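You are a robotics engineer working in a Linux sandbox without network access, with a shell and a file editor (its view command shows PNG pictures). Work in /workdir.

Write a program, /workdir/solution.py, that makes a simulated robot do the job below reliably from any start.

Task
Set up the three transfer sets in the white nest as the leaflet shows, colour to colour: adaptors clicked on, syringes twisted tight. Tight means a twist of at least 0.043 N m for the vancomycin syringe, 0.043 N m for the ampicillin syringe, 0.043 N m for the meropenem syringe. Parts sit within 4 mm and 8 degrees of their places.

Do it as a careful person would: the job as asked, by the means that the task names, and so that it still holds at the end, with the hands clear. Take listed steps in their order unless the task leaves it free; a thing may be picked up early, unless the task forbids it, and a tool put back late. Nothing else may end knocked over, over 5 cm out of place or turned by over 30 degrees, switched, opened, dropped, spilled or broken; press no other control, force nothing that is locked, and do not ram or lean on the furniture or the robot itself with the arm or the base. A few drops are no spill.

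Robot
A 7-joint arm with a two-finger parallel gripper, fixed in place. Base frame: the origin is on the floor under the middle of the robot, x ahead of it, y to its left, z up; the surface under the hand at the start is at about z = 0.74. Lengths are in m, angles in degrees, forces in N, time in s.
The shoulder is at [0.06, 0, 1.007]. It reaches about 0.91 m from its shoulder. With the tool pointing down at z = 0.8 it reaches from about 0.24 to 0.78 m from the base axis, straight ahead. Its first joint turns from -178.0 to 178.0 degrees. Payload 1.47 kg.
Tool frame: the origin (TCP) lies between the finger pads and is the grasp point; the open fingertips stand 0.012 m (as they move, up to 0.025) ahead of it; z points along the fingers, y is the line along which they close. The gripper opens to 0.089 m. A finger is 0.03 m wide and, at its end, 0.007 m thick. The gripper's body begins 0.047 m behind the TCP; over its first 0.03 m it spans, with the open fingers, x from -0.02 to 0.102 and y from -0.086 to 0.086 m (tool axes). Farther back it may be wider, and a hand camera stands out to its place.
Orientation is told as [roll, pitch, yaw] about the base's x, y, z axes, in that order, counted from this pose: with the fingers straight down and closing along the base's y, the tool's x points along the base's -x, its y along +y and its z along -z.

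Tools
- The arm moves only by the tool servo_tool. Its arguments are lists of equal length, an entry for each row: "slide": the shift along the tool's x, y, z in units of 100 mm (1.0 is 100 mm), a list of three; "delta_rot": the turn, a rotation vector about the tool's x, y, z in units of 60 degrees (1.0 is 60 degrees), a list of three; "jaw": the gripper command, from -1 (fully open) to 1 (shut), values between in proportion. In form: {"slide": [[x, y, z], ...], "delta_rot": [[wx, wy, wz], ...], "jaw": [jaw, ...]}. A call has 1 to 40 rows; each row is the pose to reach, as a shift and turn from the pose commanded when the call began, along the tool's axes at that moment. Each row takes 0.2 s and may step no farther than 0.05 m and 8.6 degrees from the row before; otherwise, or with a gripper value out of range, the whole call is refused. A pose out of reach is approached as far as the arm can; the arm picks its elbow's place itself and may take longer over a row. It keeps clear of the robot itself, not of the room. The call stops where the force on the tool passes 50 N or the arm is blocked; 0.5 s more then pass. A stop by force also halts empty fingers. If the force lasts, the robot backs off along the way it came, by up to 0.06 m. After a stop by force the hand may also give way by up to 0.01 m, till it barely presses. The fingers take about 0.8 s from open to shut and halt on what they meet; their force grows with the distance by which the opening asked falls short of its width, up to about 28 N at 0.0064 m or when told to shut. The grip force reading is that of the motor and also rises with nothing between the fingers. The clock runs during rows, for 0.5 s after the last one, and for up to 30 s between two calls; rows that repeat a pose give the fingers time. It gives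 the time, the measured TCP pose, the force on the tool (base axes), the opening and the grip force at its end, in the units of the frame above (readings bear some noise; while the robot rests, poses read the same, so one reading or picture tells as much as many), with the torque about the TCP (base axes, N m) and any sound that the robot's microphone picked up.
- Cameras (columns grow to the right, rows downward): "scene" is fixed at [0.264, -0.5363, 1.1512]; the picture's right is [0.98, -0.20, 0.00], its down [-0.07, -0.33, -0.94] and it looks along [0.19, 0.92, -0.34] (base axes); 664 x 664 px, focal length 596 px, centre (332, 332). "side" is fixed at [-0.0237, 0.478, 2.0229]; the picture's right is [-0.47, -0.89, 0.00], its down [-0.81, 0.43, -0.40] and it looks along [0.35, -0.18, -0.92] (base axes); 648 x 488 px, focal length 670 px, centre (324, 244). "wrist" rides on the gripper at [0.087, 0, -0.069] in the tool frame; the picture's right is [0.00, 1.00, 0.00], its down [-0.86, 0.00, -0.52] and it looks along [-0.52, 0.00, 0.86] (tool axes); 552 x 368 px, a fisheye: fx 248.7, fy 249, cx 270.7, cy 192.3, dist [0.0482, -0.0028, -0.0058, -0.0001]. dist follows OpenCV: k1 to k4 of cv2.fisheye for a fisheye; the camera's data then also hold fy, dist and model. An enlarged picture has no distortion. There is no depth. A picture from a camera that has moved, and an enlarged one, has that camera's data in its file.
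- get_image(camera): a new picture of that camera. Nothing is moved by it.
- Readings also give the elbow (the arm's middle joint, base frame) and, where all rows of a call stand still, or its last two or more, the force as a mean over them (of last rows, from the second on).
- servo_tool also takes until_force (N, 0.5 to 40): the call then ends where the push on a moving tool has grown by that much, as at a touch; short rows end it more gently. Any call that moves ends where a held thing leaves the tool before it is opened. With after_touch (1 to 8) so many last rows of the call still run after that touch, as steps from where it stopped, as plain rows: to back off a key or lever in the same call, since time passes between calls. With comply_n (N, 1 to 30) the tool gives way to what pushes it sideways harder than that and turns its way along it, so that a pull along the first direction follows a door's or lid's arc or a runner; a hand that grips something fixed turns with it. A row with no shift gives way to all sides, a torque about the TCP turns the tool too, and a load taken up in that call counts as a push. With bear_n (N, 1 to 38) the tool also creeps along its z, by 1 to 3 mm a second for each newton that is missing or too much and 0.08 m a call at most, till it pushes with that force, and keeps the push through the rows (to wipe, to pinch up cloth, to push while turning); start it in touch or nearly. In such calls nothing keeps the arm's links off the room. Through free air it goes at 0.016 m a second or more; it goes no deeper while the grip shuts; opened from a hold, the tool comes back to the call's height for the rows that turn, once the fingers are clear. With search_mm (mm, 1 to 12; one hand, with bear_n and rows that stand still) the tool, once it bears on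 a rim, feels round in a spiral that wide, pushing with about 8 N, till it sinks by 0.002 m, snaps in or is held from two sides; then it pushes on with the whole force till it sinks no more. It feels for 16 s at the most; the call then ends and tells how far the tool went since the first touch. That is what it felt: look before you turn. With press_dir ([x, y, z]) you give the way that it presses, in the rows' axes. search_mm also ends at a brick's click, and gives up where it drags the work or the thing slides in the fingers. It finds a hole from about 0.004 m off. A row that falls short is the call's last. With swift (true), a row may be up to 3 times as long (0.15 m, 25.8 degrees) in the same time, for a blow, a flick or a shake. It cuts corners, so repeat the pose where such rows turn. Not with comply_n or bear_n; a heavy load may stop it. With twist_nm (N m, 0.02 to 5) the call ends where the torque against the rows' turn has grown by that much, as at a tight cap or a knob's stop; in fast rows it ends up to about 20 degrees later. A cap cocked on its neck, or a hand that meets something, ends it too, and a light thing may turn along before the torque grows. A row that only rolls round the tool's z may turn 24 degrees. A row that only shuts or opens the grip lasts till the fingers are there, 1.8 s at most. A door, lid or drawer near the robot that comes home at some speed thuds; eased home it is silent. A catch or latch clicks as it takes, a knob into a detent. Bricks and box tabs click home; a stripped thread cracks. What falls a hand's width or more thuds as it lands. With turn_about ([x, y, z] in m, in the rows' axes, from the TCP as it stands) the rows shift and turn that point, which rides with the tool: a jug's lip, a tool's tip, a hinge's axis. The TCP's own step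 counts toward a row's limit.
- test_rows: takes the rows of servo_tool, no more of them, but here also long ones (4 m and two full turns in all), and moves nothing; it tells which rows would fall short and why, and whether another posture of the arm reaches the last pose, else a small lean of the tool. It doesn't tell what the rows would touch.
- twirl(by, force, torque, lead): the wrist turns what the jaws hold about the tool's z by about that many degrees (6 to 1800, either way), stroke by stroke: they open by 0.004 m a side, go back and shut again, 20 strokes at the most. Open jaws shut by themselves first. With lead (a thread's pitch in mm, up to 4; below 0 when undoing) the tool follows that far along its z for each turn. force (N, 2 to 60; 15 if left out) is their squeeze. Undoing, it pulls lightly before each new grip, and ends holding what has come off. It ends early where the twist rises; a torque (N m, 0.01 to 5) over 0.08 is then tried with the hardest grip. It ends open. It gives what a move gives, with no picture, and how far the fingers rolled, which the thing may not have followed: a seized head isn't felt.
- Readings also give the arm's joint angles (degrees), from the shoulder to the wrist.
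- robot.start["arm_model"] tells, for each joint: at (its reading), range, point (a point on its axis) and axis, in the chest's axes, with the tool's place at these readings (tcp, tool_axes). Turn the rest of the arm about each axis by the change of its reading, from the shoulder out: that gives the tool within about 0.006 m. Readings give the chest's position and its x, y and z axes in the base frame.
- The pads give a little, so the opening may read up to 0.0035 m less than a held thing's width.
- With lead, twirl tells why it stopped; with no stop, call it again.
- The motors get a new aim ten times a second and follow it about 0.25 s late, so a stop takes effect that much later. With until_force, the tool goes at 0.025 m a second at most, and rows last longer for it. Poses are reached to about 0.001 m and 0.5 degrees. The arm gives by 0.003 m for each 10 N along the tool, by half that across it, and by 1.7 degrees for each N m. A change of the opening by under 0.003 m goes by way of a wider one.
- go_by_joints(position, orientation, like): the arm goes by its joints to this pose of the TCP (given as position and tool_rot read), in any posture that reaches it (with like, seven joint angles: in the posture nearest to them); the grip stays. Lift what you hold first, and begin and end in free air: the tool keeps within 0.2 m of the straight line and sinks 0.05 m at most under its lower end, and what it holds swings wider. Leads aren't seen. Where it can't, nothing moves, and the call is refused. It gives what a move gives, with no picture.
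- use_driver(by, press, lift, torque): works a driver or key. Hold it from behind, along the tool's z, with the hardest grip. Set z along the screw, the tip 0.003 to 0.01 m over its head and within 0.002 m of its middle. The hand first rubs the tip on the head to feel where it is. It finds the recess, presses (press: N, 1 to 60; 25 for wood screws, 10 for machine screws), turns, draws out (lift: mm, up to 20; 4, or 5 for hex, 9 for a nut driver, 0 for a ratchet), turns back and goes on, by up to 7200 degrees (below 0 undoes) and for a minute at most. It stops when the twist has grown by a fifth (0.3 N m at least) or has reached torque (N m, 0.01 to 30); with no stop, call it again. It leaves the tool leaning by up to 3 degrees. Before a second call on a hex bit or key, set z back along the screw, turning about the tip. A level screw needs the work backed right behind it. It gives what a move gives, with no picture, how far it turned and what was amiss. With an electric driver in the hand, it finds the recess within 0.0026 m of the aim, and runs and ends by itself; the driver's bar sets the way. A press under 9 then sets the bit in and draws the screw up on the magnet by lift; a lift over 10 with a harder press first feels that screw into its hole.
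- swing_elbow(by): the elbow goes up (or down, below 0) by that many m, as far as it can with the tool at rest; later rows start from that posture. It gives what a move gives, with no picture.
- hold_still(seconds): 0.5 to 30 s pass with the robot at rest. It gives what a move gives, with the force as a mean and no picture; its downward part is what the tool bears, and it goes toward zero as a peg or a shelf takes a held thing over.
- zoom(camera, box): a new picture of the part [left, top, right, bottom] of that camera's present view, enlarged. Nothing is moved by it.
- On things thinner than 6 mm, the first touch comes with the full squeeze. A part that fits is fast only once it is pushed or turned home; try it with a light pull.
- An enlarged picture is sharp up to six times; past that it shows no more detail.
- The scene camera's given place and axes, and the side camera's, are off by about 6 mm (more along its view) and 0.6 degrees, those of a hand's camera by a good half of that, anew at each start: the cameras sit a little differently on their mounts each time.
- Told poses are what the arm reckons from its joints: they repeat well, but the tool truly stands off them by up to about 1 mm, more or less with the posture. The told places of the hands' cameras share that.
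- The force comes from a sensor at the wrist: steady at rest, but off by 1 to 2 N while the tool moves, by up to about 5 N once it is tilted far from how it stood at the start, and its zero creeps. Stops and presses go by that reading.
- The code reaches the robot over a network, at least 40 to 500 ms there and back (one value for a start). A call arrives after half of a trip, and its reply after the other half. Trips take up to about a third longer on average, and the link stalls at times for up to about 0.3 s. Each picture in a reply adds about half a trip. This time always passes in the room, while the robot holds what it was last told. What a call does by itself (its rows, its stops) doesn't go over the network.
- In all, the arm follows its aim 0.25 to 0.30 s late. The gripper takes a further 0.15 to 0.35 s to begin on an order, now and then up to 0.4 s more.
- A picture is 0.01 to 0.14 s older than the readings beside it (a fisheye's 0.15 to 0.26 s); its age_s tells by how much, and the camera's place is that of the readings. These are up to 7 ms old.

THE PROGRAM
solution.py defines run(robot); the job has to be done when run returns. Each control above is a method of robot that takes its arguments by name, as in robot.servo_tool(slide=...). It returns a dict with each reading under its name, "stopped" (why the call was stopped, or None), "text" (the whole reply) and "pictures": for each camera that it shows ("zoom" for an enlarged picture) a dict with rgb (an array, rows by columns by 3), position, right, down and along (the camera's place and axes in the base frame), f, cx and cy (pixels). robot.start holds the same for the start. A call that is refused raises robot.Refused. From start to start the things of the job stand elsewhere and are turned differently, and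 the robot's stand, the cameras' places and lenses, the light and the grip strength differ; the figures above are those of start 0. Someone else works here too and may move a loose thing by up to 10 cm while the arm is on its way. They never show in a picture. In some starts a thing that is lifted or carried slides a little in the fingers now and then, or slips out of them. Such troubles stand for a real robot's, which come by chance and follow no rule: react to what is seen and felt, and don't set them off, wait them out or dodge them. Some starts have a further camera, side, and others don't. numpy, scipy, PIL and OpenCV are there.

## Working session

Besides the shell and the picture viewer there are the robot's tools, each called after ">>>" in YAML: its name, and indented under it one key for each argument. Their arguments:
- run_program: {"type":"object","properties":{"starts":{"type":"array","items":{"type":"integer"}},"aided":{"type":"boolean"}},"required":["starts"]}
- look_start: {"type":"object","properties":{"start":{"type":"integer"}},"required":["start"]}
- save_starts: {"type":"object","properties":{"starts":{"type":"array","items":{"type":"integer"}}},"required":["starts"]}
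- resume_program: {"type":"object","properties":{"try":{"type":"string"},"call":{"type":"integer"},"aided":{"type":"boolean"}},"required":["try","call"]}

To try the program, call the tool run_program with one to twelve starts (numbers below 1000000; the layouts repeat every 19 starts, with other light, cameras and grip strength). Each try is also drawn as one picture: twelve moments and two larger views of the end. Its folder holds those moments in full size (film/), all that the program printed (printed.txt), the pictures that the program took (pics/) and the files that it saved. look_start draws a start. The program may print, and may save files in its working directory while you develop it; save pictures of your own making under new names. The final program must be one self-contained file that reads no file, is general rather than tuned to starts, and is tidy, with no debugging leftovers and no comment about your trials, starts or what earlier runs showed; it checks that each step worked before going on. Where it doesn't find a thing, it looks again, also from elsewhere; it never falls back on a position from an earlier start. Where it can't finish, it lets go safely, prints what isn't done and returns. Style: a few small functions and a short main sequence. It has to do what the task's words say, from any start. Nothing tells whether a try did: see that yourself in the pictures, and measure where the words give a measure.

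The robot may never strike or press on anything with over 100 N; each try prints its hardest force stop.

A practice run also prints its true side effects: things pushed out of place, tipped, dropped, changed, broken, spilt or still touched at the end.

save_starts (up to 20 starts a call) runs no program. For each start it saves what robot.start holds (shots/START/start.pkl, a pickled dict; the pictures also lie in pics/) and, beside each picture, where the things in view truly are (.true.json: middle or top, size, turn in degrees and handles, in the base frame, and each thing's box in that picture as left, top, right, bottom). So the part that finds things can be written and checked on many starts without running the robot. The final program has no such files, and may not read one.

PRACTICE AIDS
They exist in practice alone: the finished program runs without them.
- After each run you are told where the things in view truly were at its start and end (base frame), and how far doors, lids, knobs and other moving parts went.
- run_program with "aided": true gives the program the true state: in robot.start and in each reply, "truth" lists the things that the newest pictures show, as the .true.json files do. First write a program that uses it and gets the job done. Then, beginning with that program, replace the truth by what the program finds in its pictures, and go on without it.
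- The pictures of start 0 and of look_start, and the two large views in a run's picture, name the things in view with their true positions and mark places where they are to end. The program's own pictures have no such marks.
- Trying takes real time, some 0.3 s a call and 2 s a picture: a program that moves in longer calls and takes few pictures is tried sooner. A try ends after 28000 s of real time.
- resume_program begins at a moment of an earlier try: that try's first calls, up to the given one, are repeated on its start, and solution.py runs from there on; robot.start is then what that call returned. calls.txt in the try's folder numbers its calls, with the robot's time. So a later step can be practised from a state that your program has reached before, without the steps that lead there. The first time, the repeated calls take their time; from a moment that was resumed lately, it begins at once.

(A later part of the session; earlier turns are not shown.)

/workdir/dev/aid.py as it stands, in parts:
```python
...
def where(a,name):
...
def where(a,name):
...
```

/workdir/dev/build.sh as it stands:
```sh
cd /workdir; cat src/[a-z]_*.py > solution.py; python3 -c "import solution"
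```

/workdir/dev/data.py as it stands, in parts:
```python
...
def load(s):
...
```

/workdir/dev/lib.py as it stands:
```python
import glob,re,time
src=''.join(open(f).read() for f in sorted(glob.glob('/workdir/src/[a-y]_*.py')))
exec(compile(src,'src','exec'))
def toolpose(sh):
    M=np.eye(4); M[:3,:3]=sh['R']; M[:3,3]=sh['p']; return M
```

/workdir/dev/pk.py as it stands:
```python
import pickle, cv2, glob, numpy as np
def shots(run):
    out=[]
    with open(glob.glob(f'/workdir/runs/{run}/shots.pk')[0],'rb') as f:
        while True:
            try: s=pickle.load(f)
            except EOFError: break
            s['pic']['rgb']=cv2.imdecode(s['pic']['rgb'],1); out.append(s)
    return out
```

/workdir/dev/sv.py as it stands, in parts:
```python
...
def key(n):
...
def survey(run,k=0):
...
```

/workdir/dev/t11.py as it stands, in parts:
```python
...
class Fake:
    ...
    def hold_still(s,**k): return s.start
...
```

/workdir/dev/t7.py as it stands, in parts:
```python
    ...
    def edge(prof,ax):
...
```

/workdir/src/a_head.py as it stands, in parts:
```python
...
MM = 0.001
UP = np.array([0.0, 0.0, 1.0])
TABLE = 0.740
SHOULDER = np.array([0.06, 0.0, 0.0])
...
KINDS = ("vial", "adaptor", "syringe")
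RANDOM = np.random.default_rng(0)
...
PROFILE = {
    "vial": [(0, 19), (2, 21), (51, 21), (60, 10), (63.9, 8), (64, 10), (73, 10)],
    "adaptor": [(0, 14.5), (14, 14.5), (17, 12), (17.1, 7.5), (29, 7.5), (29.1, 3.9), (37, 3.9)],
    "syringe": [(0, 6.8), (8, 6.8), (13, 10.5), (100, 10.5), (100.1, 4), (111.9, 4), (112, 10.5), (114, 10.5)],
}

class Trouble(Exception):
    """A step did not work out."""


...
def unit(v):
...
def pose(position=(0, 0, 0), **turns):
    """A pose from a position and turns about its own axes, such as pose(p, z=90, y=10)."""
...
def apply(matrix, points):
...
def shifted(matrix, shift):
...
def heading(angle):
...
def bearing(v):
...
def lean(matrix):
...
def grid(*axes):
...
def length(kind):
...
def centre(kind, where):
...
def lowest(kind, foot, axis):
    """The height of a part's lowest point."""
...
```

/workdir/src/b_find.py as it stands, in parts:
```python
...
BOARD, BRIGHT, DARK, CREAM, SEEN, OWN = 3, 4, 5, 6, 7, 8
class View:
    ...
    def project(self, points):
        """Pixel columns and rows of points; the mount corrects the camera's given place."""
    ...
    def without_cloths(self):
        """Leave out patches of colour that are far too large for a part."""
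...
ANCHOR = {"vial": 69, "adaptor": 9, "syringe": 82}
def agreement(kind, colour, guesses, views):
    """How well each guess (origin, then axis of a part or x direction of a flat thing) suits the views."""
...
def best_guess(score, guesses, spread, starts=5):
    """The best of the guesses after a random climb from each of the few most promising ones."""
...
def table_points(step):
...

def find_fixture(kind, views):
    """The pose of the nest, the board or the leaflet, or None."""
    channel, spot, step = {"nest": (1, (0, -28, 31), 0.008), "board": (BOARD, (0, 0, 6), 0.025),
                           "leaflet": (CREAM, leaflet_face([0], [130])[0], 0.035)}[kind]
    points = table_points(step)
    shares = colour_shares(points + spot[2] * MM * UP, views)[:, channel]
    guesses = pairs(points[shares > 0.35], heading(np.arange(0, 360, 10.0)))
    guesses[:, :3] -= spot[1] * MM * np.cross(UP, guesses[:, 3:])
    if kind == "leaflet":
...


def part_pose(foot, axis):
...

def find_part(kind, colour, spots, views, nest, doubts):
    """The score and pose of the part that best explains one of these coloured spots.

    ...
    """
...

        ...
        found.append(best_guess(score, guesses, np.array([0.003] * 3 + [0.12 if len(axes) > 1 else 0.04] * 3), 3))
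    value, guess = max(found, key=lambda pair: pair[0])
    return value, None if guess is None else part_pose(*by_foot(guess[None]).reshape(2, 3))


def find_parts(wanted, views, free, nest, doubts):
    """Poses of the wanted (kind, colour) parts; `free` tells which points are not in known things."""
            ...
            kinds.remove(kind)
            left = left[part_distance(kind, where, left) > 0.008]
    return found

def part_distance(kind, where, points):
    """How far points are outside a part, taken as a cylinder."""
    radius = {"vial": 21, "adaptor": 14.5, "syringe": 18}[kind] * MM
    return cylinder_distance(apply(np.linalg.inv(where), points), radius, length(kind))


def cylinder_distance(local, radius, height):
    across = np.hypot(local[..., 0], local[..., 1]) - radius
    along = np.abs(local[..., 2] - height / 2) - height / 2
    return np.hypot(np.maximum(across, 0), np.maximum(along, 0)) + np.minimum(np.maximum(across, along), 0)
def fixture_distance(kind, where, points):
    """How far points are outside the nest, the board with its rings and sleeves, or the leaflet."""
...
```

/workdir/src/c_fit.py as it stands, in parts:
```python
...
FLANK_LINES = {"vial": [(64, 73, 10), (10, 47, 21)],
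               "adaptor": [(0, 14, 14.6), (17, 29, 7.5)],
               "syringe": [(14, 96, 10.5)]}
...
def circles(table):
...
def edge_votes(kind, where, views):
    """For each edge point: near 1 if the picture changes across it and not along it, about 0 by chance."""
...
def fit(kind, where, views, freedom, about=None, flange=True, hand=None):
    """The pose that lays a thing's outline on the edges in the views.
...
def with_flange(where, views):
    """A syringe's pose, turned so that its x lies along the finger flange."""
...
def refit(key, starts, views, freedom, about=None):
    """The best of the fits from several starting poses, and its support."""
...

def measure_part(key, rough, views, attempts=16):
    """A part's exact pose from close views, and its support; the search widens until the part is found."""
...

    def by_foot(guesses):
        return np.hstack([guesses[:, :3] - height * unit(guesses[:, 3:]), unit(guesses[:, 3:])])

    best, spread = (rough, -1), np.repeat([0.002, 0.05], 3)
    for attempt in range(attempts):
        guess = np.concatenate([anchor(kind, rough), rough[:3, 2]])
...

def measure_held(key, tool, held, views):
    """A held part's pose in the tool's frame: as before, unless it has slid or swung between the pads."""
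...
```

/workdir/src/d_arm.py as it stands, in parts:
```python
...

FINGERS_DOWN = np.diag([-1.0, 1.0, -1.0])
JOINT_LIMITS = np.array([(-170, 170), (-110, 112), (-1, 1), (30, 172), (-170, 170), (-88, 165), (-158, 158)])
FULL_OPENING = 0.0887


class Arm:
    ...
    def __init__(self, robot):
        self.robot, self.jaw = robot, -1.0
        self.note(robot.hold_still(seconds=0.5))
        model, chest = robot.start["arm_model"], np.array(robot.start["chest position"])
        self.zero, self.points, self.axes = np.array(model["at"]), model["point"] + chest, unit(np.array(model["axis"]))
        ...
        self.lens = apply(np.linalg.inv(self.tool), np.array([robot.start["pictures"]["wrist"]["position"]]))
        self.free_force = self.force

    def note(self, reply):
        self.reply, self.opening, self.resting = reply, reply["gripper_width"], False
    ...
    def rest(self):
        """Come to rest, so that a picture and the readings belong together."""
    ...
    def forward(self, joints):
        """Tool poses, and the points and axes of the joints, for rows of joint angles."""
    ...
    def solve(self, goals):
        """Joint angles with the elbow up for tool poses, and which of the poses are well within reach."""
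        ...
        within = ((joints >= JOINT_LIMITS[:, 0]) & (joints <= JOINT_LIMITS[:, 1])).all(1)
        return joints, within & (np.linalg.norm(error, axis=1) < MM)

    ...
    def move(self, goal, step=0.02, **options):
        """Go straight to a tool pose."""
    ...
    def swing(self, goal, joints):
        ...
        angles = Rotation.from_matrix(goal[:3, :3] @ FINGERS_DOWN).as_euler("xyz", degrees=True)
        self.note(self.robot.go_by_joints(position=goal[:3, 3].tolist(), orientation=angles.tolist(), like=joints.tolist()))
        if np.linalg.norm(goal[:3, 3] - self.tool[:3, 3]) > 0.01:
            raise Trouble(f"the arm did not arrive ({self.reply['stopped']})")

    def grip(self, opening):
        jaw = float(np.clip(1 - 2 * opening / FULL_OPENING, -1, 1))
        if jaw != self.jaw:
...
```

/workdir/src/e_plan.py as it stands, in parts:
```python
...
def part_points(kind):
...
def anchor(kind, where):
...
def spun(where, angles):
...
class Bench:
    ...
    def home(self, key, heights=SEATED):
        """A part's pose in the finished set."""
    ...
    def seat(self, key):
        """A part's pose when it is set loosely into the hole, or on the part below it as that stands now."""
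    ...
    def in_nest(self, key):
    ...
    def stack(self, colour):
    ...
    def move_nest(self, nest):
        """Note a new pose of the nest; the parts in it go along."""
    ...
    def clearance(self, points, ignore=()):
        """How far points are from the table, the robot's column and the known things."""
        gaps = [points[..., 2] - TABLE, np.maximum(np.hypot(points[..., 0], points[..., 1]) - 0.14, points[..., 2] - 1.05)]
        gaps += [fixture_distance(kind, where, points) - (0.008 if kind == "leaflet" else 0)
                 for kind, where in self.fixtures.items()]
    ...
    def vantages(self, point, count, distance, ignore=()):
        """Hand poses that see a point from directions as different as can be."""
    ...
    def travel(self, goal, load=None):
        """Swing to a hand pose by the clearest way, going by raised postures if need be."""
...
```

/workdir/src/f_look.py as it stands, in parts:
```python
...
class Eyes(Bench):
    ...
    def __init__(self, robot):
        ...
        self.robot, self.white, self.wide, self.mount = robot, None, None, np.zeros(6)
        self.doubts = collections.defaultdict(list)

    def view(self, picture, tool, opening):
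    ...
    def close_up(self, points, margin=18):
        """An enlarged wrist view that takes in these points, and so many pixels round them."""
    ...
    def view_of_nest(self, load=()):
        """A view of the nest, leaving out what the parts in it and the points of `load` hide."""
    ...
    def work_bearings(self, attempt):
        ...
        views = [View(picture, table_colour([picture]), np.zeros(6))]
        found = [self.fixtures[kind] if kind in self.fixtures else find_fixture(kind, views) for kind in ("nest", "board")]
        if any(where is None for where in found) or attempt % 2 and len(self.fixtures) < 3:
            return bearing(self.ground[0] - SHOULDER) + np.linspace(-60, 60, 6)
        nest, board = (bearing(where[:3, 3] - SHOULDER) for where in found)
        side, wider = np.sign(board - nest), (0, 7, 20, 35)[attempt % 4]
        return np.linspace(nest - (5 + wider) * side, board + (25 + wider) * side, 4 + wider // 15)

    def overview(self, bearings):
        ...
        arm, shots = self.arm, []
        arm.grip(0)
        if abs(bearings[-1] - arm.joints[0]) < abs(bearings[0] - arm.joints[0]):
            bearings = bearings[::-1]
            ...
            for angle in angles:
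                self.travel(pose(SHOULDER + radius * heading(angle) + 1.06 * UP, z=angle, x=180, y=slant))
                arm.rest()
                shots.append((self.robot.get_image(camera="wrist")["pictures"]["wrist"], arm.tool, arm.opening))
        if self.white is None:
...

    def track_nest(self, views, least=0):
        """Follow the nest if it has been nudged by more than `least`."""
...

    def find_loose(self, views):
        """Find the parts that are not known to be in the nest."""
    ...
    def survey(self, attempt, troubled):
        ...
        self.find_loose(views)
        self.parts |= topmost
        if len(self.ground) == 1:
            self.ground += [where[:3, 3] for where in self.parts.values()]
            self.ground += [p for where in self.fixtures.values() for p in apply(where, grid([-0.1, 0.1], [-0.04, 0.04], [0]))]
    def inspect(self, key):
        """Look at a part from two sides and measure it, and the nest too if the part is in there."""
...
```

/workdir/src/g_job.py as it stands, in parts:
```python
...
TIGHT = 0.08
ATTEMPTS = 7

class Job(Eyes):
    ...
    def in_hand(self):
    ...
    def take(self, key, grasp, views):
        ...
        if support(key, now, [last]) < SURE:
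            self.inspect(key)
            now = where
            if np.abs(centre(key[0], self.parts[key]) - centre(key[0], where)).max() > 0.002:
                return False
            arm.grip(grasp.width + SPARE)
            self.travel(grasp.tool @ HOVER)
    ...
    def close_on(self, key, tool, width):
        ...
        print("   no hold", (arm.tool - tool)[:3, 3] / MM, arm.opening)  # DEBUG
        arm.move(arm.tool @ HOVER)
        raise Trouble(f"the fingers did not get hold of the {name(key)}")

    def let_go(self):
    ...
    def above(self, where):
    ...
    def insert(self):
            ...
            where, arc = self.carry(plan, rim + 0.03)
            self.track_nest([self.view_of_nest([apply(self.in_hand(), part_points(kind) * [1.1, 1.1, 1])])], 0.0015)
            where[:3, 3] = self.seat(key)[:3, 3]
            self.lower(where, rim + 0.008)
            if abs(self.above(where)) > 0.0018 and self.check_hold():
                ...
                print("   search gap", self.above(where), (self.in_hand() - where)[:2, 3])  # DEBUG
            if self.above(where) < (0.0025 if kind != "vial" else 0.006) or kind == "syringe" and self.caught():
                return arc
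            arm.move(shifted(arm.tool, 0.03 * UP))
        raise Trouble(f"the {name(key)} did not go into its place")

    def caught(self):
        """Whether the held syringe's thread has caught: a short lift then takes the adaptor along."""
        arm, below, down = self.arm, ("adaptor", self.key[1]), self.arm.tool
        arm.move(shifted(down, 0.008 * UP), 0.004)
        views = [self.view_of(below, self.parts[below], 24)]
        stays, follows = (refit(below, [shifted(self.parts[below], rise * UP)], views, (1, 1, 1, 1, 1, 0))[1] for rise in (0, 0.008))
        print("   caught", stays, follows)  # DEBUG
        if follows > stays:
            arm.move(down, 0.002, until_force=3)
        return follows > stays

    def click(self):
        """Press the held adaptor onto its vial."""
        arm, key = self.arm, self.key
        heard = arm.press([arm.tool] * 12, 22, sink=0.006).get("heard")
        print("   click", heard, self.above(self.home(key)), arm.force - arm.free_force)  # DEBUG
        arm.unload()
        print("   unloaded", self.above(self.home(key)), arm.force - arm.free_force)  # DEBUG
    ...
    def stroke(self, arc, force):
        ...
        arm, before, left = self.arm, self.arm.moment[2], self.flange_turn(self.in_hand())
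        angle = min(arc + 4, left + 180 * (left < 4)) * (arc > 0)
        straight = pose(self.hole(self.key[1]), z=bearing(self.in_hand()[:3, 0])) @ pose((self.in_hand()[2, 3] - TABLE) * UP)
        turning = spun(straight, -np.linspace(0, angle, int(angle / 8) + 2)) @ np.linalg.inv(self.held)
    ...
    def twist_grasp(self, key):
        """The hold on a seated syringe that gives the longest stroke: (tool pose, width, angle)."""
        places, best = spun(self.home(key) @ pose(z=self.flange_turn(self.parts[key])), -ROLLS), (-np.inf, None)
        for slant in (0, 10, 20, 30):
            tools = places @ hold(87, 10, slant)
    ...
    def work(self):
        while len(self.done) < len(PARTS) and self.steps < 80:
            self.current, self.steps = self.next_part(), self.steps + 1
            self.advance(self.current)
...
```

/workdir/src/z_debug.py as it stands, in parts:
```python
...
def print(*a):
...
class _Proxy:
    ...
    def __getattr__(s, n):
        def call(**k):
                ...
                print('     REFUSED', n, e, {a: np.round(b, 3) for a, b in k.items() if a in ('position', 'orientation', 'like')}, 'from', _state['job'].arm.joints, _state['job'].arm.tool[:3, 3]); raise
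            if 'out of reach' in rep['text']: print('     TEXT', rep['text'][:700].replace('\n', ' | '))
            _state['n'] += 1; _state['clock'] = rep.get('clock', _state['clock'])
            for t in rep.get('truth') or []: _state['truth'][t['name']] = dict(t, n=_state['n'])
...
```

View /tmp/m.png

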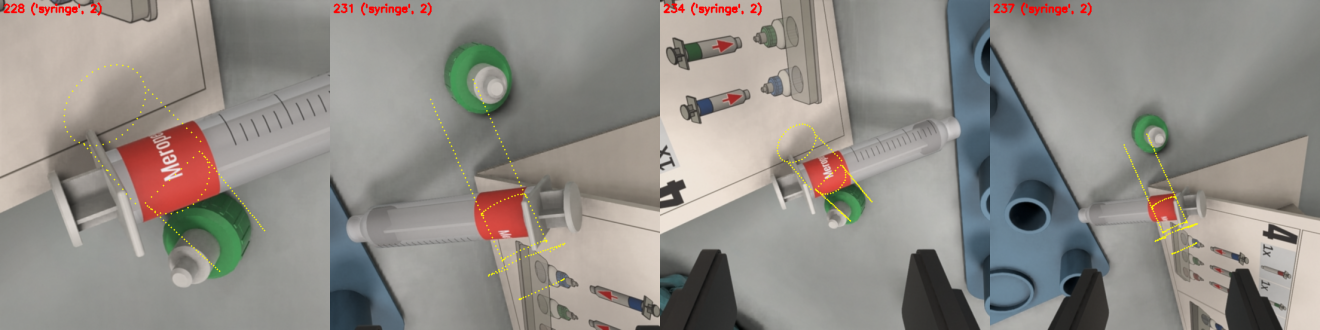

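```bash
cd /workdir; cp -r src dev/src_v3; python3 - <<'E'
import re
def sub(f,a,b,n=1):
    s=open(f).read(); assert s.count(a)>=1,(f,a); assert n==0 or s.count(a)==n,(f,a,s.count(a)); open(f,'w').write(s.replace(a,b))
f='src/c_fit.py'
s=open(f).read()
i=s.index('def measure_part'); j=s.index('def measure_held')
s=s[:i]+'''def grain(view, point):
    """The picture's gradients near a point as complex numbers: the angle doubled, the size 1 on a clean edge."""
    gradient = cv2.Sobel(view.rgb, -1, 1, 0) + 1j * cv2.Sobel(view.rgb, -1, 0, 1)
    square, power = (gradient ** 2).sum(2), (np.abs(gradient) ** 2).sum(2)
    pixels = MM * view.camera["f"] / np.linalg.norm(point - view.eye)
    blurred = cv2.GaussianBlur(np.dstack([square.real, square.imag, power]), (0, 0), 1.2 * pixels)
    return (blurred[..., 0] + 1j * blurred[..., 1]) / (blurred[..., 2] + 0.02 / pixels ** 2) * (view.maps[..., SEEN] > 0)


def flank_agreement(kind, guesses, views, grains):
    """How well the flanks of each guess (foot, axis) run along edges in the views."""
    low, high, radius = np.array(FLANK_LINES[kind][kind == "vial"]) * MM
    middle = guesses[:, None, :3] + np.linspace(low, high, 9)[:, None] * guesses[:, None, 3:]
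    total = 0
    for (view, field), side in itertools.product(zip(views, grains), (-radius, radius)):
        flank = middle + side * unit(np.cross(guesses[:, 3:], view.eye - guesses[:, :3]))[:, None]
        way = unit(view.project(flank[:, -1]) - view.project(flank[:, 0])) @ [1, -1j]
        total -= (field[view.pixels(flank)].mean(1) * way ** 2).real
    return total / (2 * len(views))


def measure_part(key, rough, views, attempts=16):
    """A part's exact pose from close views, and its support; the search widens until the part is found."""
    kind, height = key[0], ANCHOR[key[0]] * MM
    grains = [grain(view, anchor(kind, rough)) for view in views]

    def score(guesses):
        return agreement(*key, by_foot(kind, guesses), views) + 0.7 * flank_agreement(kind, by_foot(kind, guesses), views, grains)

    best, spread = (rough, -1), np.repeat([0.002, 0.05], 3)
    for attempt in range(attempts):
        guess = np.concatenate([anchor(kind, rough), rough[:3, 2]])
        if attempt:
            guesses = guess + RANDOM.normal(size=(4500, 6)) * spread * min(attempt, 6)
            if attempt % 2 == 0:
                guesses[:, 3:] = unit(RANDOM.normal(size=(4500, 3)))
                guesses[:, :3] += RANDOM.random((4500, 1)) * (kind == "vial") * 0.03 * (guesses[:, 3:] - rough[:3, 2])
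            guess = best_guess(score, guesses, spread, 4)[1]
            guess += RANDOM.normal(size=6) * spread * (attempt // 4) / 2
        if attempt % 4 == 1 and unit(guess[3:])[2] > 0.9:
            guess[3:] = UP
        start = part_pose(*by_foot(kind, guess[None]).reshape(2, 3))
        start = fit(kind, start, views, (4, 4, 4, 10, 10, 0), start @ pose(height * UP), flange=False)
        if kind == "syringe":
            start = with_flange(start, views)
        best = max(best, refit(key, [start], views, (3, 3, 3, 8, 8, 8 * (kind == "syringe"))), key=lambda pair: pair[1])
        if best[1] > (0.72 if attempt < 3 else 0.62):
            break
    return best


'''+s[j:]
open(f,'w').write(s)
f='src/b_find.py'
sub(f,'''    def by_foot(guesses):
        axis = unit(guesses[:, 3:])
        return np.hstack([guesses[:, :3] - ANCHOR[kind] * MM * axis, axis])

''','')
sub(f,'by_foot(guess','by_foot(kind, guess',0)
sub(f,'''def find_part(kind,''','''def by_foot(kind, guesses):
    """Guesses given by a part's coloured spot and its axis, as foot and axis."""
    axis = unit(guesses[:, 3:])
    return np.hstack([guesses[:, :3] - ANCHOR[kind] * MM * axis, axis])


def find_part(kind,''')
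E
cat > dev/t15.py <<'E'
from sv import *
np.set_printoptions(precision=2,suppress=True,linewidth=200)
import os
def cases():
    out=[]
    for run in sorted(glob.glob('/workdir/runs/023*')+glob.glob('/workdir/runs/019*')):
        S=[s for s in shots(run.split('/')[-1]) if 'view_of' in s['stack'] and 'inspect' in s['stack'] or 'look_round' in s['stack'] and 'view_of' in s['stack']]
        i=0
        while i<len(S)-1:
            a,b=S[i],S[i+1]
            if a['cur'][0]==b['cur'][0] and b['n']-a['n']<8:
                T={key(t['name']):t for t in (a['truth'] or [])+(b['truth'] or [])}
                k=a['cur'][0]
                if k in T and np.linalg.norm(np.array(T[k]['centre'])-centre(k[0],a['cur'][1]))<0.05 and (T[k]['tilt']>8 or len(out)%1==0 and (a['n']%7==0)): out.append((run[-11:],a,b,T[k]))
                i+=2
            else: i+=1
    return out
if not os.path.exists('c15.pk'): pickle.dump(cases(),open('c15.pk','wb'))
C=pickle.load(open('c15.pk','rb')); print(len(C))
rng=np.random.default_rng(1)
for run,a,b,t in C[int(sys.argv[1])::int(sys.argv[2])]:
    k,W=a['cur'][:2]; V=[view(a),view(b)]; res=[]
    for rep in range(2):
        R=W
        if rep:
            ax=unit(rng.normal(size=3)); ax[2]=abs(ax[2]); R=part_pose(anchor(k[0],W)+rng.normal(size=3)*0.002-ANCHOR[k[0]]*MM*ax,ax)
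        t0=time.time(); w,s=measure_part(k,R,V)
        res.append(f"{s:.2f} e{np.linalg.norm(centre(k[0],w)-t['centre'])/MM:.1f} l{lean(w)-t['tilt']:.1f} {time.time()-t0:.0f}s"+(' BAD' if s<0.5 or np.linalg.norm(centre(k[0],w)-t['centre'])>0.003 else ''))
    print(run,a['n'],k,t['tilt'],res,flush=True)
E
cd dev; export OMP_NUM_THREADS=1 OPENBLAS_NUM_THREADS=1; timeout 200 python3 t15.py 1000 1; (timeout 350 python3 t15.py 0 2 > /tmp/o0 &  timeout 350 python3 t15.py 1 2 > /tmp/o1; wait); cat /tmp/o0 /tmp/o1
```

```text
66
66
019_start19 281 ('adaptor', 2) 14 ['0.81 e0.5 l0.1 0s', '0.82 e0.5 l0.1 0s']
019_start19 455 ('syringe', 0) 0 ['0.83 e1.2 l0.3 0s', '0.83 e1.2 l0.3 1s']
019_start20 56 ('vial', 0) 0 ['0.86 e2.1 l0.3 0s', '0.86 e2.1 l0.3 0s']
019_start22 54 ('vial', 2) 10 ['0.80 e1.3 l-0.0 0s', '0.80 e1.3 l-0.0 0s']
019_start22 175 ('adaptor', 0) 0 ['0.82 e1.2 l0.1 0s', '0.82 e1.2 l0.1 0s']
019_start23 602 ('syringe', 1) 2 ['0.78 e0.8 l0.1 0s', '0.78 e0.8 l0.1 1s']
019_start23 994 ('syringe', 1) 2 ['0.78 e0.6 l-0.5 0s', '0.78 e0.6 l-0.5 1s']
019_start25 140 ('adaptor', 1) 0 ['0.80 e0.3 l0.2 0s', '0.80 e0.3 l0.2 0s']
019_start26 105 ('vial', 1) 0 ['0.80 e1.6 l0.2 0s', '0.80 e1.6 l0.2 0s']
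019_start26 166 ('adaptor', 1) 13 ['0.82 e0.6 l-0.2 0s', '0.82 e0.6 l-0.2 0s']
019_start27 137 ('vial', 2) 20 ['0.79 e0.8 l0.4 0s', '0.79 e0.8 l0.4 1s']
019_start27 222 ('vial', 0) 90 ['0.70 e1.0 l0.4 1s', '0.70 e1.0 l0.4 1s']
019_start27 271 ('vial', 0) 90 ['0.71 e0.9 l-0.1 1s', '0.72 e0.9 l-0.1 1s']
019_start27 316 ('vial', 0) 90 ['0.71 e0.6 l-0.1 1s', '0.70 e0.7 l-0.1 1s']
019_start27 363 ('vial', 0) 90 ['0.71 e1.1 l-0.1 1s', '0.70 e1.1 l-0.1 1s']
019_start27 410 ('vial', 0) 90 ['0.62 e1.1 l-1.1 1s', '0.62 e1.1 l-1.0 1s']
019_start29 156 ('vial', 1) 13 ['0.84 e0.6 l0.6 0s', '0.84 e0.6 l0.6 0s']
019_start29 287 ('syringe', 0) 0 ['0.84 e0.3 l0.3 0s', '0.84 e0.4 l0.3 1s']
023_start21 231 ('adaptor', 1) 0 ['0.77 e1.2 l1.0 0s', '0.76 e1.2 l1.1 0s']
023_start21 462 ('vial', 2) 24 ['0.64 e1.5 l-0.6 1s', '0.54 e4.0 l-5.0 3s BAD']
023_start28 119 ('vial', 2) 0 ['0.92 e0.5 l0.2 0s', '0.92 e0.5 l0.2 1s']
023_start28 224 ('adaptor', 2) 0 ['0.84 e0.3 l0.2 0s', '0.84 e0.3 l0.2 0s']
023_start29 87 ('vial', 1) 13 ['0.83 e1.1 l0.9 0s', '0.83 e1.1 l0.9 0s']
023_start30 399 ('syringe', 0) 0 ['0.86 e0.9 l0.2 0s', '0.86 e0.9 l0.2 1s']
023_start31 147 ('vial', 2) 0 ['0.82 e1.0 l0.2 0s', '0.82 e1.0 l0.2 1s']
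023_start31 492 ('adaptor', 2) 23 ['0.68 e0.3 l0.5 1s', '0.68 e0.3 l0.5 1s']
023_start32 228 ('syringe', 2) 54 ['0.57 e2.6 l-0.6 5s', '0.35 e54.1 l72.6 5s BAD']
023_start33 54 ('vial', 0) 13 ['0.65 e1.8 l0.9 1s', '0.65 e1.9 l0.9 1s']
023_start33 208 ('vial', 0) 90 ['0.48 e1.4 l-0.7 3s BAD', '0.47 e1.3 l-1.4 2s BAD']
023_start34 112 ('vial', 1) 0 ['0.85 e1.2 l0.3 0s', '0.85 e1.2 l0.3 0s']
023_start35 266 ('syringe', 1) 0 ['0.72 e1.1 l0.8 0s', '0.72 e1.1 l0.8 1s']
023_start35 559 ('vial', 2) 90 ['0.47 e1.4 l-2.3 2s BAD', '0.46 e3.8 l5.7 3s BAD']
023_start35 777 ('vial', 2) 90 ['0.39 e1.9 l4.5 3s BAD', '0.42 e1.4 l2.3 2s BAD']
66
019_start19 406 ('syringe', 0) 0 ['0.84 e1.4 l0.2 0s', '0.84 e1.4 l0.2 1s']
019_start19 504 ('syringe', 1) 0 ['0.85 e1.2 l0.3 0s', '0.85 e1.2 l0.3 1s']
019_start20 91 ('vial', 0) 0 ['0.78 e2.3 l0.8 0s', '0.79 e2.3 l0.9 1s']
019_start22 81 ('vial', 1) 13 ['0.83 e0.5 l0.1 0s', '0.83 e0.5 l0.1 1s']
019_start23 84 ('vial', 0) 0 ['0.84 e1.3 l0.1 0s', '0.84 e1.3 l0.1 0s']
019_start23 763 ('syringe', 1) 2 ['0.80 e1.1 l0.3 0s', '0.80 e1.1 l0.3 1s']
019_start24 259 ('adaptor', 1) 0 ['0.81 e0.6 l0.3 0s', '0.81 e0.6 l0.2 0s']
019_start25 343 ('syringe', 0) 0 ['0.84 e1.0 l0.1 0s', '0.84 e1.0 l0.1 1s']
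019_start26 133 ('adaptor', 2) 0 ['0.82 e0.2 l0.2 0s', '0.82 e0.2 l0.2 0s']
019_start27 82 ('vial', 2) 20 ['0.74 e0.9 l-0.8 0s', '0.77 e0.6 l0.3 1s']
019_start27 196 ('vial', 1) 0 ['0.82 e0.9 l0.2 0s', '0.82 e0.9 l0.2 0s']
019_start27 247 ('vial', 0) 90 ['0.70 e1.0 l0.1 1s', '0.70 e1.0 l0.1 1s']
019_start27 293 ('vial', 0) 90 ['0.71 e0.8 l-0.1 1s', '0.71 e0.8 l-0.1 1s']
019_start27 338 ('vial', 0) 90 ['0.71 e1.1 l-0.1 1s', '0.70 e1.1 l-0.0 1s']
019_start27 385 ('vial', 0) 90 ['0.66 e0.3 l0.1 1s', '0.65 e0.5 l-0.4 1s']
019_start27 466 ('vial', 0) 90 ['0.68 e0.8 l0.1 1s', '0.68 e0.8 l0.1 1s']
019_start29 221 ('adaptor', 1) 16 ['0.83 e0.4 l0.3 0s', '0.83 e0.4 l0.3 0s']
019_start29 387 ('syringe', 1) 90 ['0.76 e0.6 l2.4 0s', '0.75 e0.6 l1.8 1s']
023_start21 266 ('syringe', 2) 0 ['0.75 e2.0 l0.5 0s', '0.75 e2.0 l0.5 1s']
023_start21 468 ('vial', 2) 24 ['0.52 e1.6 l-0.7 3s', '0.52 e1.6 l-0.8 3s']
023_start28 182 ('adaptor', 0) 0 ['0.82 e1.3 l0.5 0s', '0.82 e1.3 l0.5 0s']
023_start28 525 ('syringe', 0) 1 ['0.85 e0.8 l0.8 0s', '0.85 e0.8 l0.8 1s']
023_start29 196 ('adaptor', 1) 16 ['0.84 e1.3 l0.3 0s', '0.83 e1.3 l0.3 0s']
023_start31 53 ('vial', 1) 9 ['0.80 e1.1 l0.6 0s', '0.80 e1.1 l0.6 1s']
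023_start31 196 ('adaptor', 2) 0 ['0.83 e0.9 l0.2 0s', '0.83 e0.9 l0.2 0s']
023_start31 572 ('adaptor', 2) 22 ['0.42 e12.5 l-7.2 3s BAD', '0.43 e12.9 l-3.3 2s BAD']
023_start32 234 ('syringe', 2) 54 ['0.58 e2.1 l0.1 5s', '0.58 e2.1 l0.1 5s']
023_start33 161 ('vial', 2) 0 ['0.68 e3.9 l1.0 1s BAD', '0.68 e3.9 l1.0 1s BAD']
023_start33 238 ('vial', 0) 90 ['0.63 e1.5 l2.5 1s', '0.63 e1.5 l2.6 1s']
023_start35 121 ('vial', 0) 13 ['0.71 e1.1 l-0.0 1s', '0.71 e1.1 l-0.0 1s']
023_start35 553 ('vial', 2) 90 ['0.47 e0.5 l-4.1 3s BAD', '0.38 e0.9 l-6.9 3s BAD']
023_start35 570 ('vial', 2) 90 ['0.43 e0.8 l-4.6 2s BAD', '0.40 e1.1 l-1.4 2s BAD']
023_start35 788 ('vial', 2) 90 ['0.47 e0.6 l0.6 3s BAD', '0.47 e0.6 l0.6 3s BAD']
```

```bash
cd /workdir; cat > dev/ed.py <<'E'
def sub(f,a,b,n=1):
    f='/workdir/src/'+f+'.py'
    s=open(f).read(); assert s.count(a)>=1,(f,a); assert n==0 or s.count(a)==n,(f,a,s.count(a)); open(f,'w').write(s.replace(a,b))
def between(f,a,b,new):
    f='/workdir/src/'+f+'.py'
    s=open(f).read(); i=s.index(a); j=s.index(b,i) if b else len(s); open(f,'w').write(s[:i]+new+s[j:])
E
cd dev; python3 - <<'E'
from ed import *
# arm
sub('d_arm','''        self.note(robot.hold_still(seconds=0.5))
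        model''','''        self.note(robot.start)
        model''')
sub('d_arm','''        self.free_force = self.force

    def note''','''        self.refused = []
        self.rest()
        self.free_force = self.force

    def note''')
sub('d_arm','[(-170, 170), (-110, 112)','[(-170, 108), (-110, 112)')
sub('d_arm','FINGERS_DOWN = np.diag([-1.0, 1.0, -1.0])\n','FINGERS_DOWN = np.diag([-1.0, 1.0, -1.0])\nPOLE = np.array([-0.103, 0.173])\n\n# The part of each joint\'s range that is planned with; the robot\'s own pole limits the first.\n')
sub('d_arm','''        return joints, within &''','''        for pose_refused in self.refused:
            within &= np.abs((goals - pose_refused) * [0.2, 0.2, 0.2, 1]).max((1, 2)) > 0.025
        return joints, within &''')
sub('d_arm','''        self.note(self.robot.go_by_joints(position=goal[:3, 3].tolist(), orientation=angles.tolist(), like=joints.tolist()))
''','''        try:
            self.note(self.robot.go_by_joints(position=goal[:3, 3].tolist(), orientation=angles.tolist(), like=joints.tolist()))
        except self.robot.Refused as refusal:
            self.refused.append(goal)
            raise Trouble(refusal) from None
''')
# shapes
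between('b_find','def part_distance','def cylinder_distance','''def part_distance(kind, where, points):
    """How far points are outside a part."""
    local = apply(np.linalg.inv(where), points)
    return np.minimum.reduce([cylinder_distance(local, *cylinder) for cylinder in np.array(CYLINDERS[kind]) * MM])


''')
sub('b_find','''def cylinder_distance(local, radius, height):''','''def cylinder_distance(local, low, high, radius):''')
sub('b_find','''np.abs(local[..., 2] - height / 2) - height / 2''','''np.abs(local[..., 2] - (low + high) / 2) - (high - low) / 2''')
sub('a_head','''

class Trouble''','''
# Cylinders (from, to, radius) that enclose the parts.
CYLINDERS = {"vial": [(0, 57, 21), (0, 73, 11)], "adaptor": [(0, 17, 14.5), (0, 37, 8)],
             "syringe": [(0, 114, 11), (97, 100, 21)]}


class Trouble''')
sub('b_find','left = left[part_distance(kind, where, left) > 0.008]','left = left[part_distance(kind, where, left) > 0.015]')
sub('b_find','''def find_fixture(kind, views):
    """The pose of the nest, the board or the leaflet, or None."""''','''def find_fixture(kind, views, beside=None):
    """The pose of the nest, the board or the leaflet, or None; `beside` is the pose of a neighbour."""''')
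sub('b_find','''    points = table_points(step)
    shares''','''    points = table_points(step)
    if beside is not None:
        points = points[np.linalg.norm(points - beside[:3, 3], axis=1) < 0.55]
    shares''')
sub('b_find','''    value, guess = max(found, key=lambda pair: pair[0])
    return value''','''    value, guess = max(found, key=lambda pair: pair[0])
    if guess is not None and unit(guess[3:])[2] > 0.99:
        guess[3:] = UP
    return value''')
sub('e_plan','''        gaps = [points[..., 2] - TABLE, np.maximum(np.hypot(points[..., 0], points[..., 1]) - 0.14, points[..., 2] - 1.05)]
''','''        gaps = [points[..., 2] - TABLE, np.maximum(np.linalg.norm(points[..., :2], axis=-1) - 0.14, points[..., 2] - 1.05),
                np.linalg.norm(points[..., :2] - POLE, axis=-1) - 0.045]
''')
sub('e_plan',"the robot's column and","the robot's column and pole, and")
# looking
sub('f_look','''        found = [self.fixtures[kind] if kind in self.fixtures else find_fixture(kind, views) for kind in ("nest", "board")]
        if any(where is None for where in found) or attempt % 2 and len(self.fixtures) < 3:
            return bearing(self.ground[0] - SHOULDER) + np.linspace(-60, 60, 6)
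        nest, board = (bearing(where[:3, 3] - SHOULDER) for where in found)
        side, wider = np.sign(board - nest), (0, 7, 20, 35)[attempt % 4]
        return np.linspace(nest - (5 + wider) * side, board + (25 + wider) * side, 4 + wider // 15)
''','''        nest = self.fixtures["nest"] if "nest" in self.fixtures else find_fixture("nest", views)
        board = self.fixtures["board"] if "board" in self.fixtures else find_fixture("board", views, nest)
        if nest is None or board is None or attempt % 2 and len(self.fixtures) < 3:
            ends = bearing(self.ground[0] - SHOULDER) + np.array([-80, 80])
        else:
            ends = bearing(np.array([nest, board])[:, :3, 3] - SHOULDER)
            ends += np.sign(ends[1] - ends[0]) * (np.array([-5, 25]) + np.array([-1, 1]) * (0, 7, 20, 35)[attempt % 4])
        ends = ends.clip(*JOINT_LIMITS[0] + [2, -2])
        return np.linspace(*ends, max(4, int(np.ptp(ends) / 24) + 1))
''')
sub('f_look','''        arm.grip(0)
        if abs(bear''','''        if abs(bear''')
sub('f_look','''                self.travel(pose(SHOULDER + radius * heading(angle) + 1.06 * UP, z=angle, x=180, y=slant))
                arm.rest()
''','''                tool = pose(SHOULDER + radius * heading(angle) + 1.06 * UP, z=angle, x=180, y=slant)
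                if not arm.solve(tool[None])[1][0]:
                    continue
                self.travel(tool)
                arm.grip(0)
                arm.rest()
''')
between('f_look','    def track_nest','    def find_loose','''    def track_nest(self, views):
        """Follow the nest if it has been nudged."""
        before = self.fixtures["nest"]
        starts = [before @ pose(shift) for shift in [0 * UP, *(0.006 * heading(np.arange(45, 360, 90)))]]
        fits = [fit("nest", start, views, (3, 3, 0, 0, 0, 1.5)) for start in starts]
        nest = max(fits, key=lambda where: edge_votes("nest", where, views).sum())
        votes, former = edge_votes("nest", nest, views), edge_votes("nest", before, views)
        print("   nest votes", round(votes.sum()), round(former.sum()), len(votes), ((nest - before)[:2, 3] / MM).round(1))  # DEBUG
        if (0.5 - votes).sum() > 20:
            raise Trouble("the nest has moved")
        if (votes - 0.7).sum() > 20 and votes.mean() > former.mean() + 0.25:
            self.move_nest(nest)

''')
sub('f_look','''        self.parts |= topmost
''','''        self.parts |= topmost
        self.unsure = [key for key, where in self.parts.items() if lean(where) > 20 and not self.in_nest(key)]
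''')
sub('f_look','''        self.doubts = collections.defaultdict(list)
''','''        self.doubts, self.unsure = collections.defaultdict(list), []
''')
# job
sub('g_job','''            self.inspect(key)
            now = where
            if np.abs(centre(key[0], self.parts[key]) - centre(key[0], where)).max() > 0.002:
                return False
''','''            self.inspect(key)
            now = where
            if np.abs((self.parts[key] - where)[:3] @ [[0, 0], [0, 0], [0, length(key[0])], [1, 1]]).max() > 0.002:
                return False
''')
sub('g_job','''        arm.move(arm.tool @ HOVER)

    def check_hold''','''        clear = arm.tool @ HOVER
        arm.move(clear)
        if np.linalg.norm((arm.tool - clear)[:3, 3]) > 0.02:
            raise Trouble("the hand could not draw back")

    def check_hold''')
sub('g_job','''            self.track_nest([self.view_of_nest([apply(self.in_hand(), part_points(kind) * [1.1, 1.1, 1])])], 0.0015)
            where[:3, 3] = self.seat(key)[:3, 3]
''','''            views = [self.view_of_nest([apply(self.in_hand(), part_points(kind) * [1.1, 1.1, 1])])]
            nests = [self.fixtures["nest"], fit("nest", self.fixtures["nest"], views, (1, 1, 0, 0, 0, 0.5))]
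            if min((0.35 - edge_votes("nest", nest, views)).sum() for nest in nests) > 20:
                raise Trouble("the nest has moved")
''')
sub('g_job','''            if self.above(where) < (0.0025 if kind != "vial" else 0.006) or kind == "syringe" and self.caught():
                return arc
''','''            if -0.006 < self.above(where) < (0.006 if kind == "vial" else 0.0025) or kind == "syringe" and self.caught():
                return arc
''')
between('g_job','    def caught','    def click','''    def caught(self):
        """Whether the held syringe's thread has caught: a short lift then takes the set along."""
        arm, down = self.arm, self.arm.tool
        points = np.concatenate([apply(self.parts[kind, self.key[1]], np.concatenate(circles(PROFILE[kind]))[:, :3] * MM)
                                 for kind in KINDS[:2]])
        before = self.close_up(points)
        arm.move(shifted(down, 0.008 * UP), 0.004)
        after = self.close_up(points)
        points = points[before.maps[before.pixels(points) + (SEEN,)] > 0]
        stays, follows = (np.abs(before.rgb[before.pixels(points)] - after.rgb[after.pixels(points + rise)]).mean()
                          for rise in (0, (arm.tool - down)[:3, 3]))
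        print("   caught", stays, follows)  # DEBUG
        if follows < 0.8 * stays:
            arm.move(down, 0.002, until_force=3)
        return follows < 0.8 * stays

''')
sub('g_job','''        angle = min(arc + 4, left + 180 * (left < 4)) * (arc > 0)
''','''        angle = max(min(arc + 4, left + 180 * (left < 4), 166 - arm.joints[6]), 0) * (arc > 0)
''')
sub('g_job','''        places, best = spun(self.home(key) @ pose(z=self.flange_turn(self.parts[key])), -ROLLS), (-np.inf, None)
''','''        places = spun(pose(self.home(key)[:3, 3], z=bearing(self.parts[key][:3, 0])), -ROLLS)
        best = -np.inf, None
''')
sub('g_job','''        while len(self.done) < len(PARTS) and self.steps < 80:
''','''        while self.unsure:
            self.inspect(self.unsure.pop())
        while len(self.done) < len(PARTS) and self.steps < 80:
''')
sub('g_job','ATTEMPTS = 7','ATTEMPTS = 6')
sub('z_debug',"if 'out of reach' in rep['text']: print(","if 'out of reach' in rep['text'] or 'search_mm' in k: print(")
sub('z_debug',"rep['text'][:700].replace('\\n', ' | '))","' | '.join(l for l in rep['text'].split('\\n') if not l.startswith(('clock', 'position', 'tool_rot', 'force', 'mom', 'gr', 'elbow', 'chest', 'joints allow')))[:500])")
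E
cd ..; sh dev/build.sh; sed -n '/def press/,$p' src/d_arm.py | head -5; cat dev/t3.py
```

```text
    def press(self, goals, force, sink=0.001, **options):
        """Run through tool poses while pressing down on a thing that may sink by about so much.

        The loaded arm gives upward and outward, so the press is aimed a little inward.
        """
import sys; sys.path.insert(0,'/workdir/dev')
from sv import *
import lib
scores={}
def pr(*a):
    if len(a)==4: scores[a[0],a[1]]=a[2]
lib.print=pr
def test(run,k=0):
    V,T,ref,_=survey(run,k); V=[v.without_cloths() for v in V]; F=ref['fixtures']; scores.clear(); fitted={}
    for q in PARTS:
        if q in T and T[q]['tilt']<9 and np.linalg.norm(apply(F['nest'],HOLES[[q[1]]]*MM)[0,:2]-T[q]['centre'][:2])<0.01: fitted[q]=pose(np.array(T[q]['centre'])-PROFILE[q[0]][-1][0]/2000*UP)
    free=lambda p: np.minimum.reduce([fixture_distance(k,F[k],p) for k in ('nest','leaflet')]+[part_distance(q[0],w,p) for q,w in fitted.items()])>0.006
    t0=time.time(); P=find_parts([q for q in PARTS if q not in fitted],V,free,F['nest'],collections.defaultdict(list)); out=[]
    for key_ in PARTS:
        if key_ in fitted: continue
        if key_ not in P: out.append(f'{key_[0][0]}{key_[1]} MISS {scores.get(key_)}'); continue
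        if key_ not in T: out.append(f'{key_[0][0]}{key_[1]} ? {scores.get(key_)}'); continue
        W=P[key_]; e=np.linalg.norm(W[:3,3]+W[:3,2]*PROFILE[key_[0]][-1][0]/2000-T[key_]['centre'])*1000
        out.append(f"{key_[0][0]}{key_[1]} {scores[key_]:.2f} {e:.0f}"+(f"/{lean(W):.0f}:{T[key_]['tilt']}" if abs(lean(W)-T[key_]['tilt'])>12 or T[key_]['tilt']>25 else '')+(f"! {T[key_]['centre']}" if e>8 else ''))
    print(run[4:],k,'|'.join(out),flush=True)
if __name__=='__main__':
    for r in sys.argv[2:]:
        for k in range(int(sys.argv[1]),5):
            try: test(r,k)
            except IndexError: break
```

```bash
cd /workdir; export OMP_NUM_THREADS=1 OPENBLAS_NUM_THREADS=1; cat > dev/mklay.py <<'E'
from sv import *
import lib; lib.print=lambda *a:None
L={}
for run in sorted(glob.glob('/workdir/runs/023*')+glob.glob('/workdir/runs/019*')):
    n=int(run.split('start')[1])%19
    S=[s for s in shots(run.split('/')[-1]) if len(s['parts'])==9 and 'inspect' in s['stack']]
    if S: L[n]=(S[0]['fixtures'],S[0]['parts'])
for n in range(19):
    if n not in L:
        V,T,ref,_=survey([r.split('/')[-1] for r in glob.glob(f'/workdir/runs/01[67]_start{n}')][-1]); V=[v.without_cloths() for v in V]; F=ref['fixtures']
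        free=lambda p: np.minimum.reduce([fixture_distance(k,F[k],p) for k in ('nest','leaflet')])>0.006
        L[n]=(F,find_parts(PARTS,V,free,F['nest'],collections.defaultdict(list)))
    print(n,len(L[n][1]),[(k,round(lean(w))) for k,w in L[n][1].items() if lean(w)>8])
pickle.dump(L,open('layouts.pk','wb'))
E
cd dev; python3 mklay.py
cat > sim.py <<'E'
from lib import *
import lib,pickle,sys
np.set_printoptions(precision=3,suppress=True,linewidth=200)
LOG=[]
lib.print=lambda *a:None
lib.refit=lambda key,starts,*a,**k:(starts[0],1)
lib.support=lambda *a:1
lib.edge_votes=lambda *a:np.ones(100)
lib.fit=lambda k,w,*a,**kw:w
class Robot:
    Refused=KeyError
    def __init__(s,n): s.start=pickle.load(open(f'/workdir/shots/{n}/start.pkl','rb'))
    def hold_still(s,**k): return s.start
class FakeArm(Arm):
    def rest(s): pass
    def at(s,goal):
        q,ok=s.solve(goal[None]); s.tool=goal.copy(); s.joints=q[0]
        if not ok[0] and (np.linalg.norm(s.forward(q)[0][0,:3,3]-goal[:3,3])>0.003 or abs(q[0,6])>172): LOG.append('!reach')
    def move(s,goal,step=0,until_force=0):
        s.at(shifted(goal,0.01*UP) if until_force==3 else goal)
    def swing(s,goal,j): s.at(goal); s.swings+=1
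    def grip(s,o): s.opening=o or s.job.next_width
    def press(s,goals,force,sink=0,**k):
        for g in goals[::3]: s.at(g)
        s.at(shifted(goals[-1],-0.0055*UP*(force==22))); return {'heard':'snap'}
    def unload(s): pass
lib.Arm=FakeArm
class Sim(Job):
    def view_of(s,*a): pass
    def view_of_nest(s,*a): pass
    def check_hold(s): return False
    def inspect(s,key):
        for t in s.vantages(anchor(key[0],s.parts[key]),2,0.11,s.stack(key[1]) if s.in_nest(key) else [key]): s.arm.opening=0.06; s.travel(t)
        return []
    def close_on(s,key,tool,width):
        s.next_width=width; Job.close_on(s,key,tool,width)
    def take(s,key,g,v): LOG.append(f'{key[0][0]}{key[1]}:{180-lean(g.held):.0f}'); return Job.take(s,key,g,v)
    def park(s,*a): Job.park(s,*a); LOG.append('park')
    def stroke(s,arc,f):
        a=bearing(s.in_hand()[:3,0]); Job.stroke(s,arc,f); d=(a-bearing(s.in_hand()[:3,0])+1)%360-1
        s.turn[s.key]+=d; LOG.append(f'~{d:.0f}'); return 0.1*(s.turn[s.key]>520)
L=pickle.load(open('/workdir/dev/layouts.pk','rb'))
def make(n):
    J=Sim(Robot(n)); J.arm.job=J; J.arm.swings=0; J.arm.reply={'stopped':None}; J.turn=collections.Counter(); J.fixtures,J.parts=dict(L[n][0]),dict(L[n][1])
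    for k,w in J.parts.items():
        if lean(w)<8: J.parts[k]=pose(w[:3,3],z=bearing(w[:3,0]))
        low=lowest(k[0],J.parts[k][:3,3],J.parts[k][:3,2]); J.parts[k]=shifted(J.parts[k],(np.clip(low,TABLE,TABLE+0.006)-low)*UP)
    J.ground+=[w[:3,3] for w in J.parts.values()]+[p for w in J.fixtures.values() for p in apply(w,grid([-0.1,0.1],[-0.04,0.04],[0]))]
    J.arm.at(pose(SHOULDER+0.4*heading(bearing(J.fixtures['nest'][:3,3]-SHOULDER))+1.06*UP,z=bearing(J.fixtures['nest'][:3,3]-SHOULDER),x=180))
    return J
def go(J,tag):
    LOG.clear(); t0=time.time(); res='ok'
    try: J.work(); res='ok' if len(J.done)==9 else 'STEPS'
    except Trouble as e: res='TROUBLE '+str(e)
    print(tag,res,f'{time.time()-t0:.0f}s',J.arm.swings,' '.join(LOG)[:260],flush=True)
if __name__=='__main__':
    for n in map(int,sys.argv[1:]): go(make(n),n)
E
(timeout 500 python3 sim.py 0 1 2 3 4 5 6 7 8 9 > /tmp/o0 2>&1 & timeout 500 python3 sim.py 10 11 12 13 14 15 16 17 18 > /tmp/o1 2>&1; wait); cat /tmp/o0 /tmp/o1
```

```text
0 9 [(('adaptor', 2), 17)]
1 9 [(('vial', 0), 17)]
2 9 [(('adaptor', 0), 9), (('vial', 0), 9)]
3 9 [(('vial', 0), 12), (('vial', 2), 11)]
4 9 []
5 9 [(('adaptor', 0), 10)]
6 9 [(('adaptor', 2), 13)]
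7 9 [(('adaptor', 1), 14)]
8 9 [(('syringe', 0), 75), (('vial', 0), 93)]
9 9 [(('adaptor', 1), 10)]
10 9 [(('adaptor', 0), 10), (('adaptor', 1), 22), (('vial', 1), 14), (('adaptor', 2), 11)]
11 9 [(('adaptor', 0), 9)]
12 9 [(('adaptor', 1), 11)]
13 9 [(('syringe', 2), 51)]
14 9 [(('vial', 0), 96)]
15 9 [(('syringe', 1), 110)]
16 9 [(('vial', 0), 14)]
Traceback (most recent call last):
  File "/workdir/dev/sim.py", line 42, in <module>
    L=pickle.load(open('/workdir/dev/layouts.pk','rb'))
                  ~~~~^^^^^^^^^^^^^^^^^^^^^^^^^^^^^^^^
FileNotFoundError: [Errno 2] No such file or directory: '/workdir/dev/layouts.pk'
Traceback (most recent call last):
  File "/workdir/dev/sim.py", line 42, in <module>
    L=pickle.load(open('/workdir/dev/layouts.pk','rb'))
                  ~~~~^^^^^^^^^^^^^^^^^^^^^^^^^^^^^^^^
FileNotFoundError: [Errno 2] No such file or directory: '/workdir/dev/layouts.pk'Traceback (most recent call last):
  File "/workdir/dev/mklay.py", line 10, in <module>
    V,T,ref,_=survey([r.split('/')[-1] for r in glob.glob(f'/workdir/runs/01[67]_start{n}')][-1]); V=[v.without_cloths() for v in V]; F=ref['fixtures']
              ~~~~~~^^^^^^^^^^^^^^^^^^^^^^^^^^^^^^^^^^^^^^^^^^^^^^^^^^^^^^^^^^^^^^^^^^^^^^^^^^^^^
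  File "/workdir/dev/sv.py", line 10, in survey
    S=shots(run); idx=[i for i,s in enumerate(S) if 'overview' in s['stack']]
  File "/workdir/dev/pk.py", line 4, in shots
    with open(glob.glob(f'/workdir/runs/{run}/shots.pk')[0],'rb') as f:
              ~~~~~~~~~~~~~~~~~~~~~~~~~~~~~~~~~~~~~~~~~~^^^
IndexError: list index out of range
```

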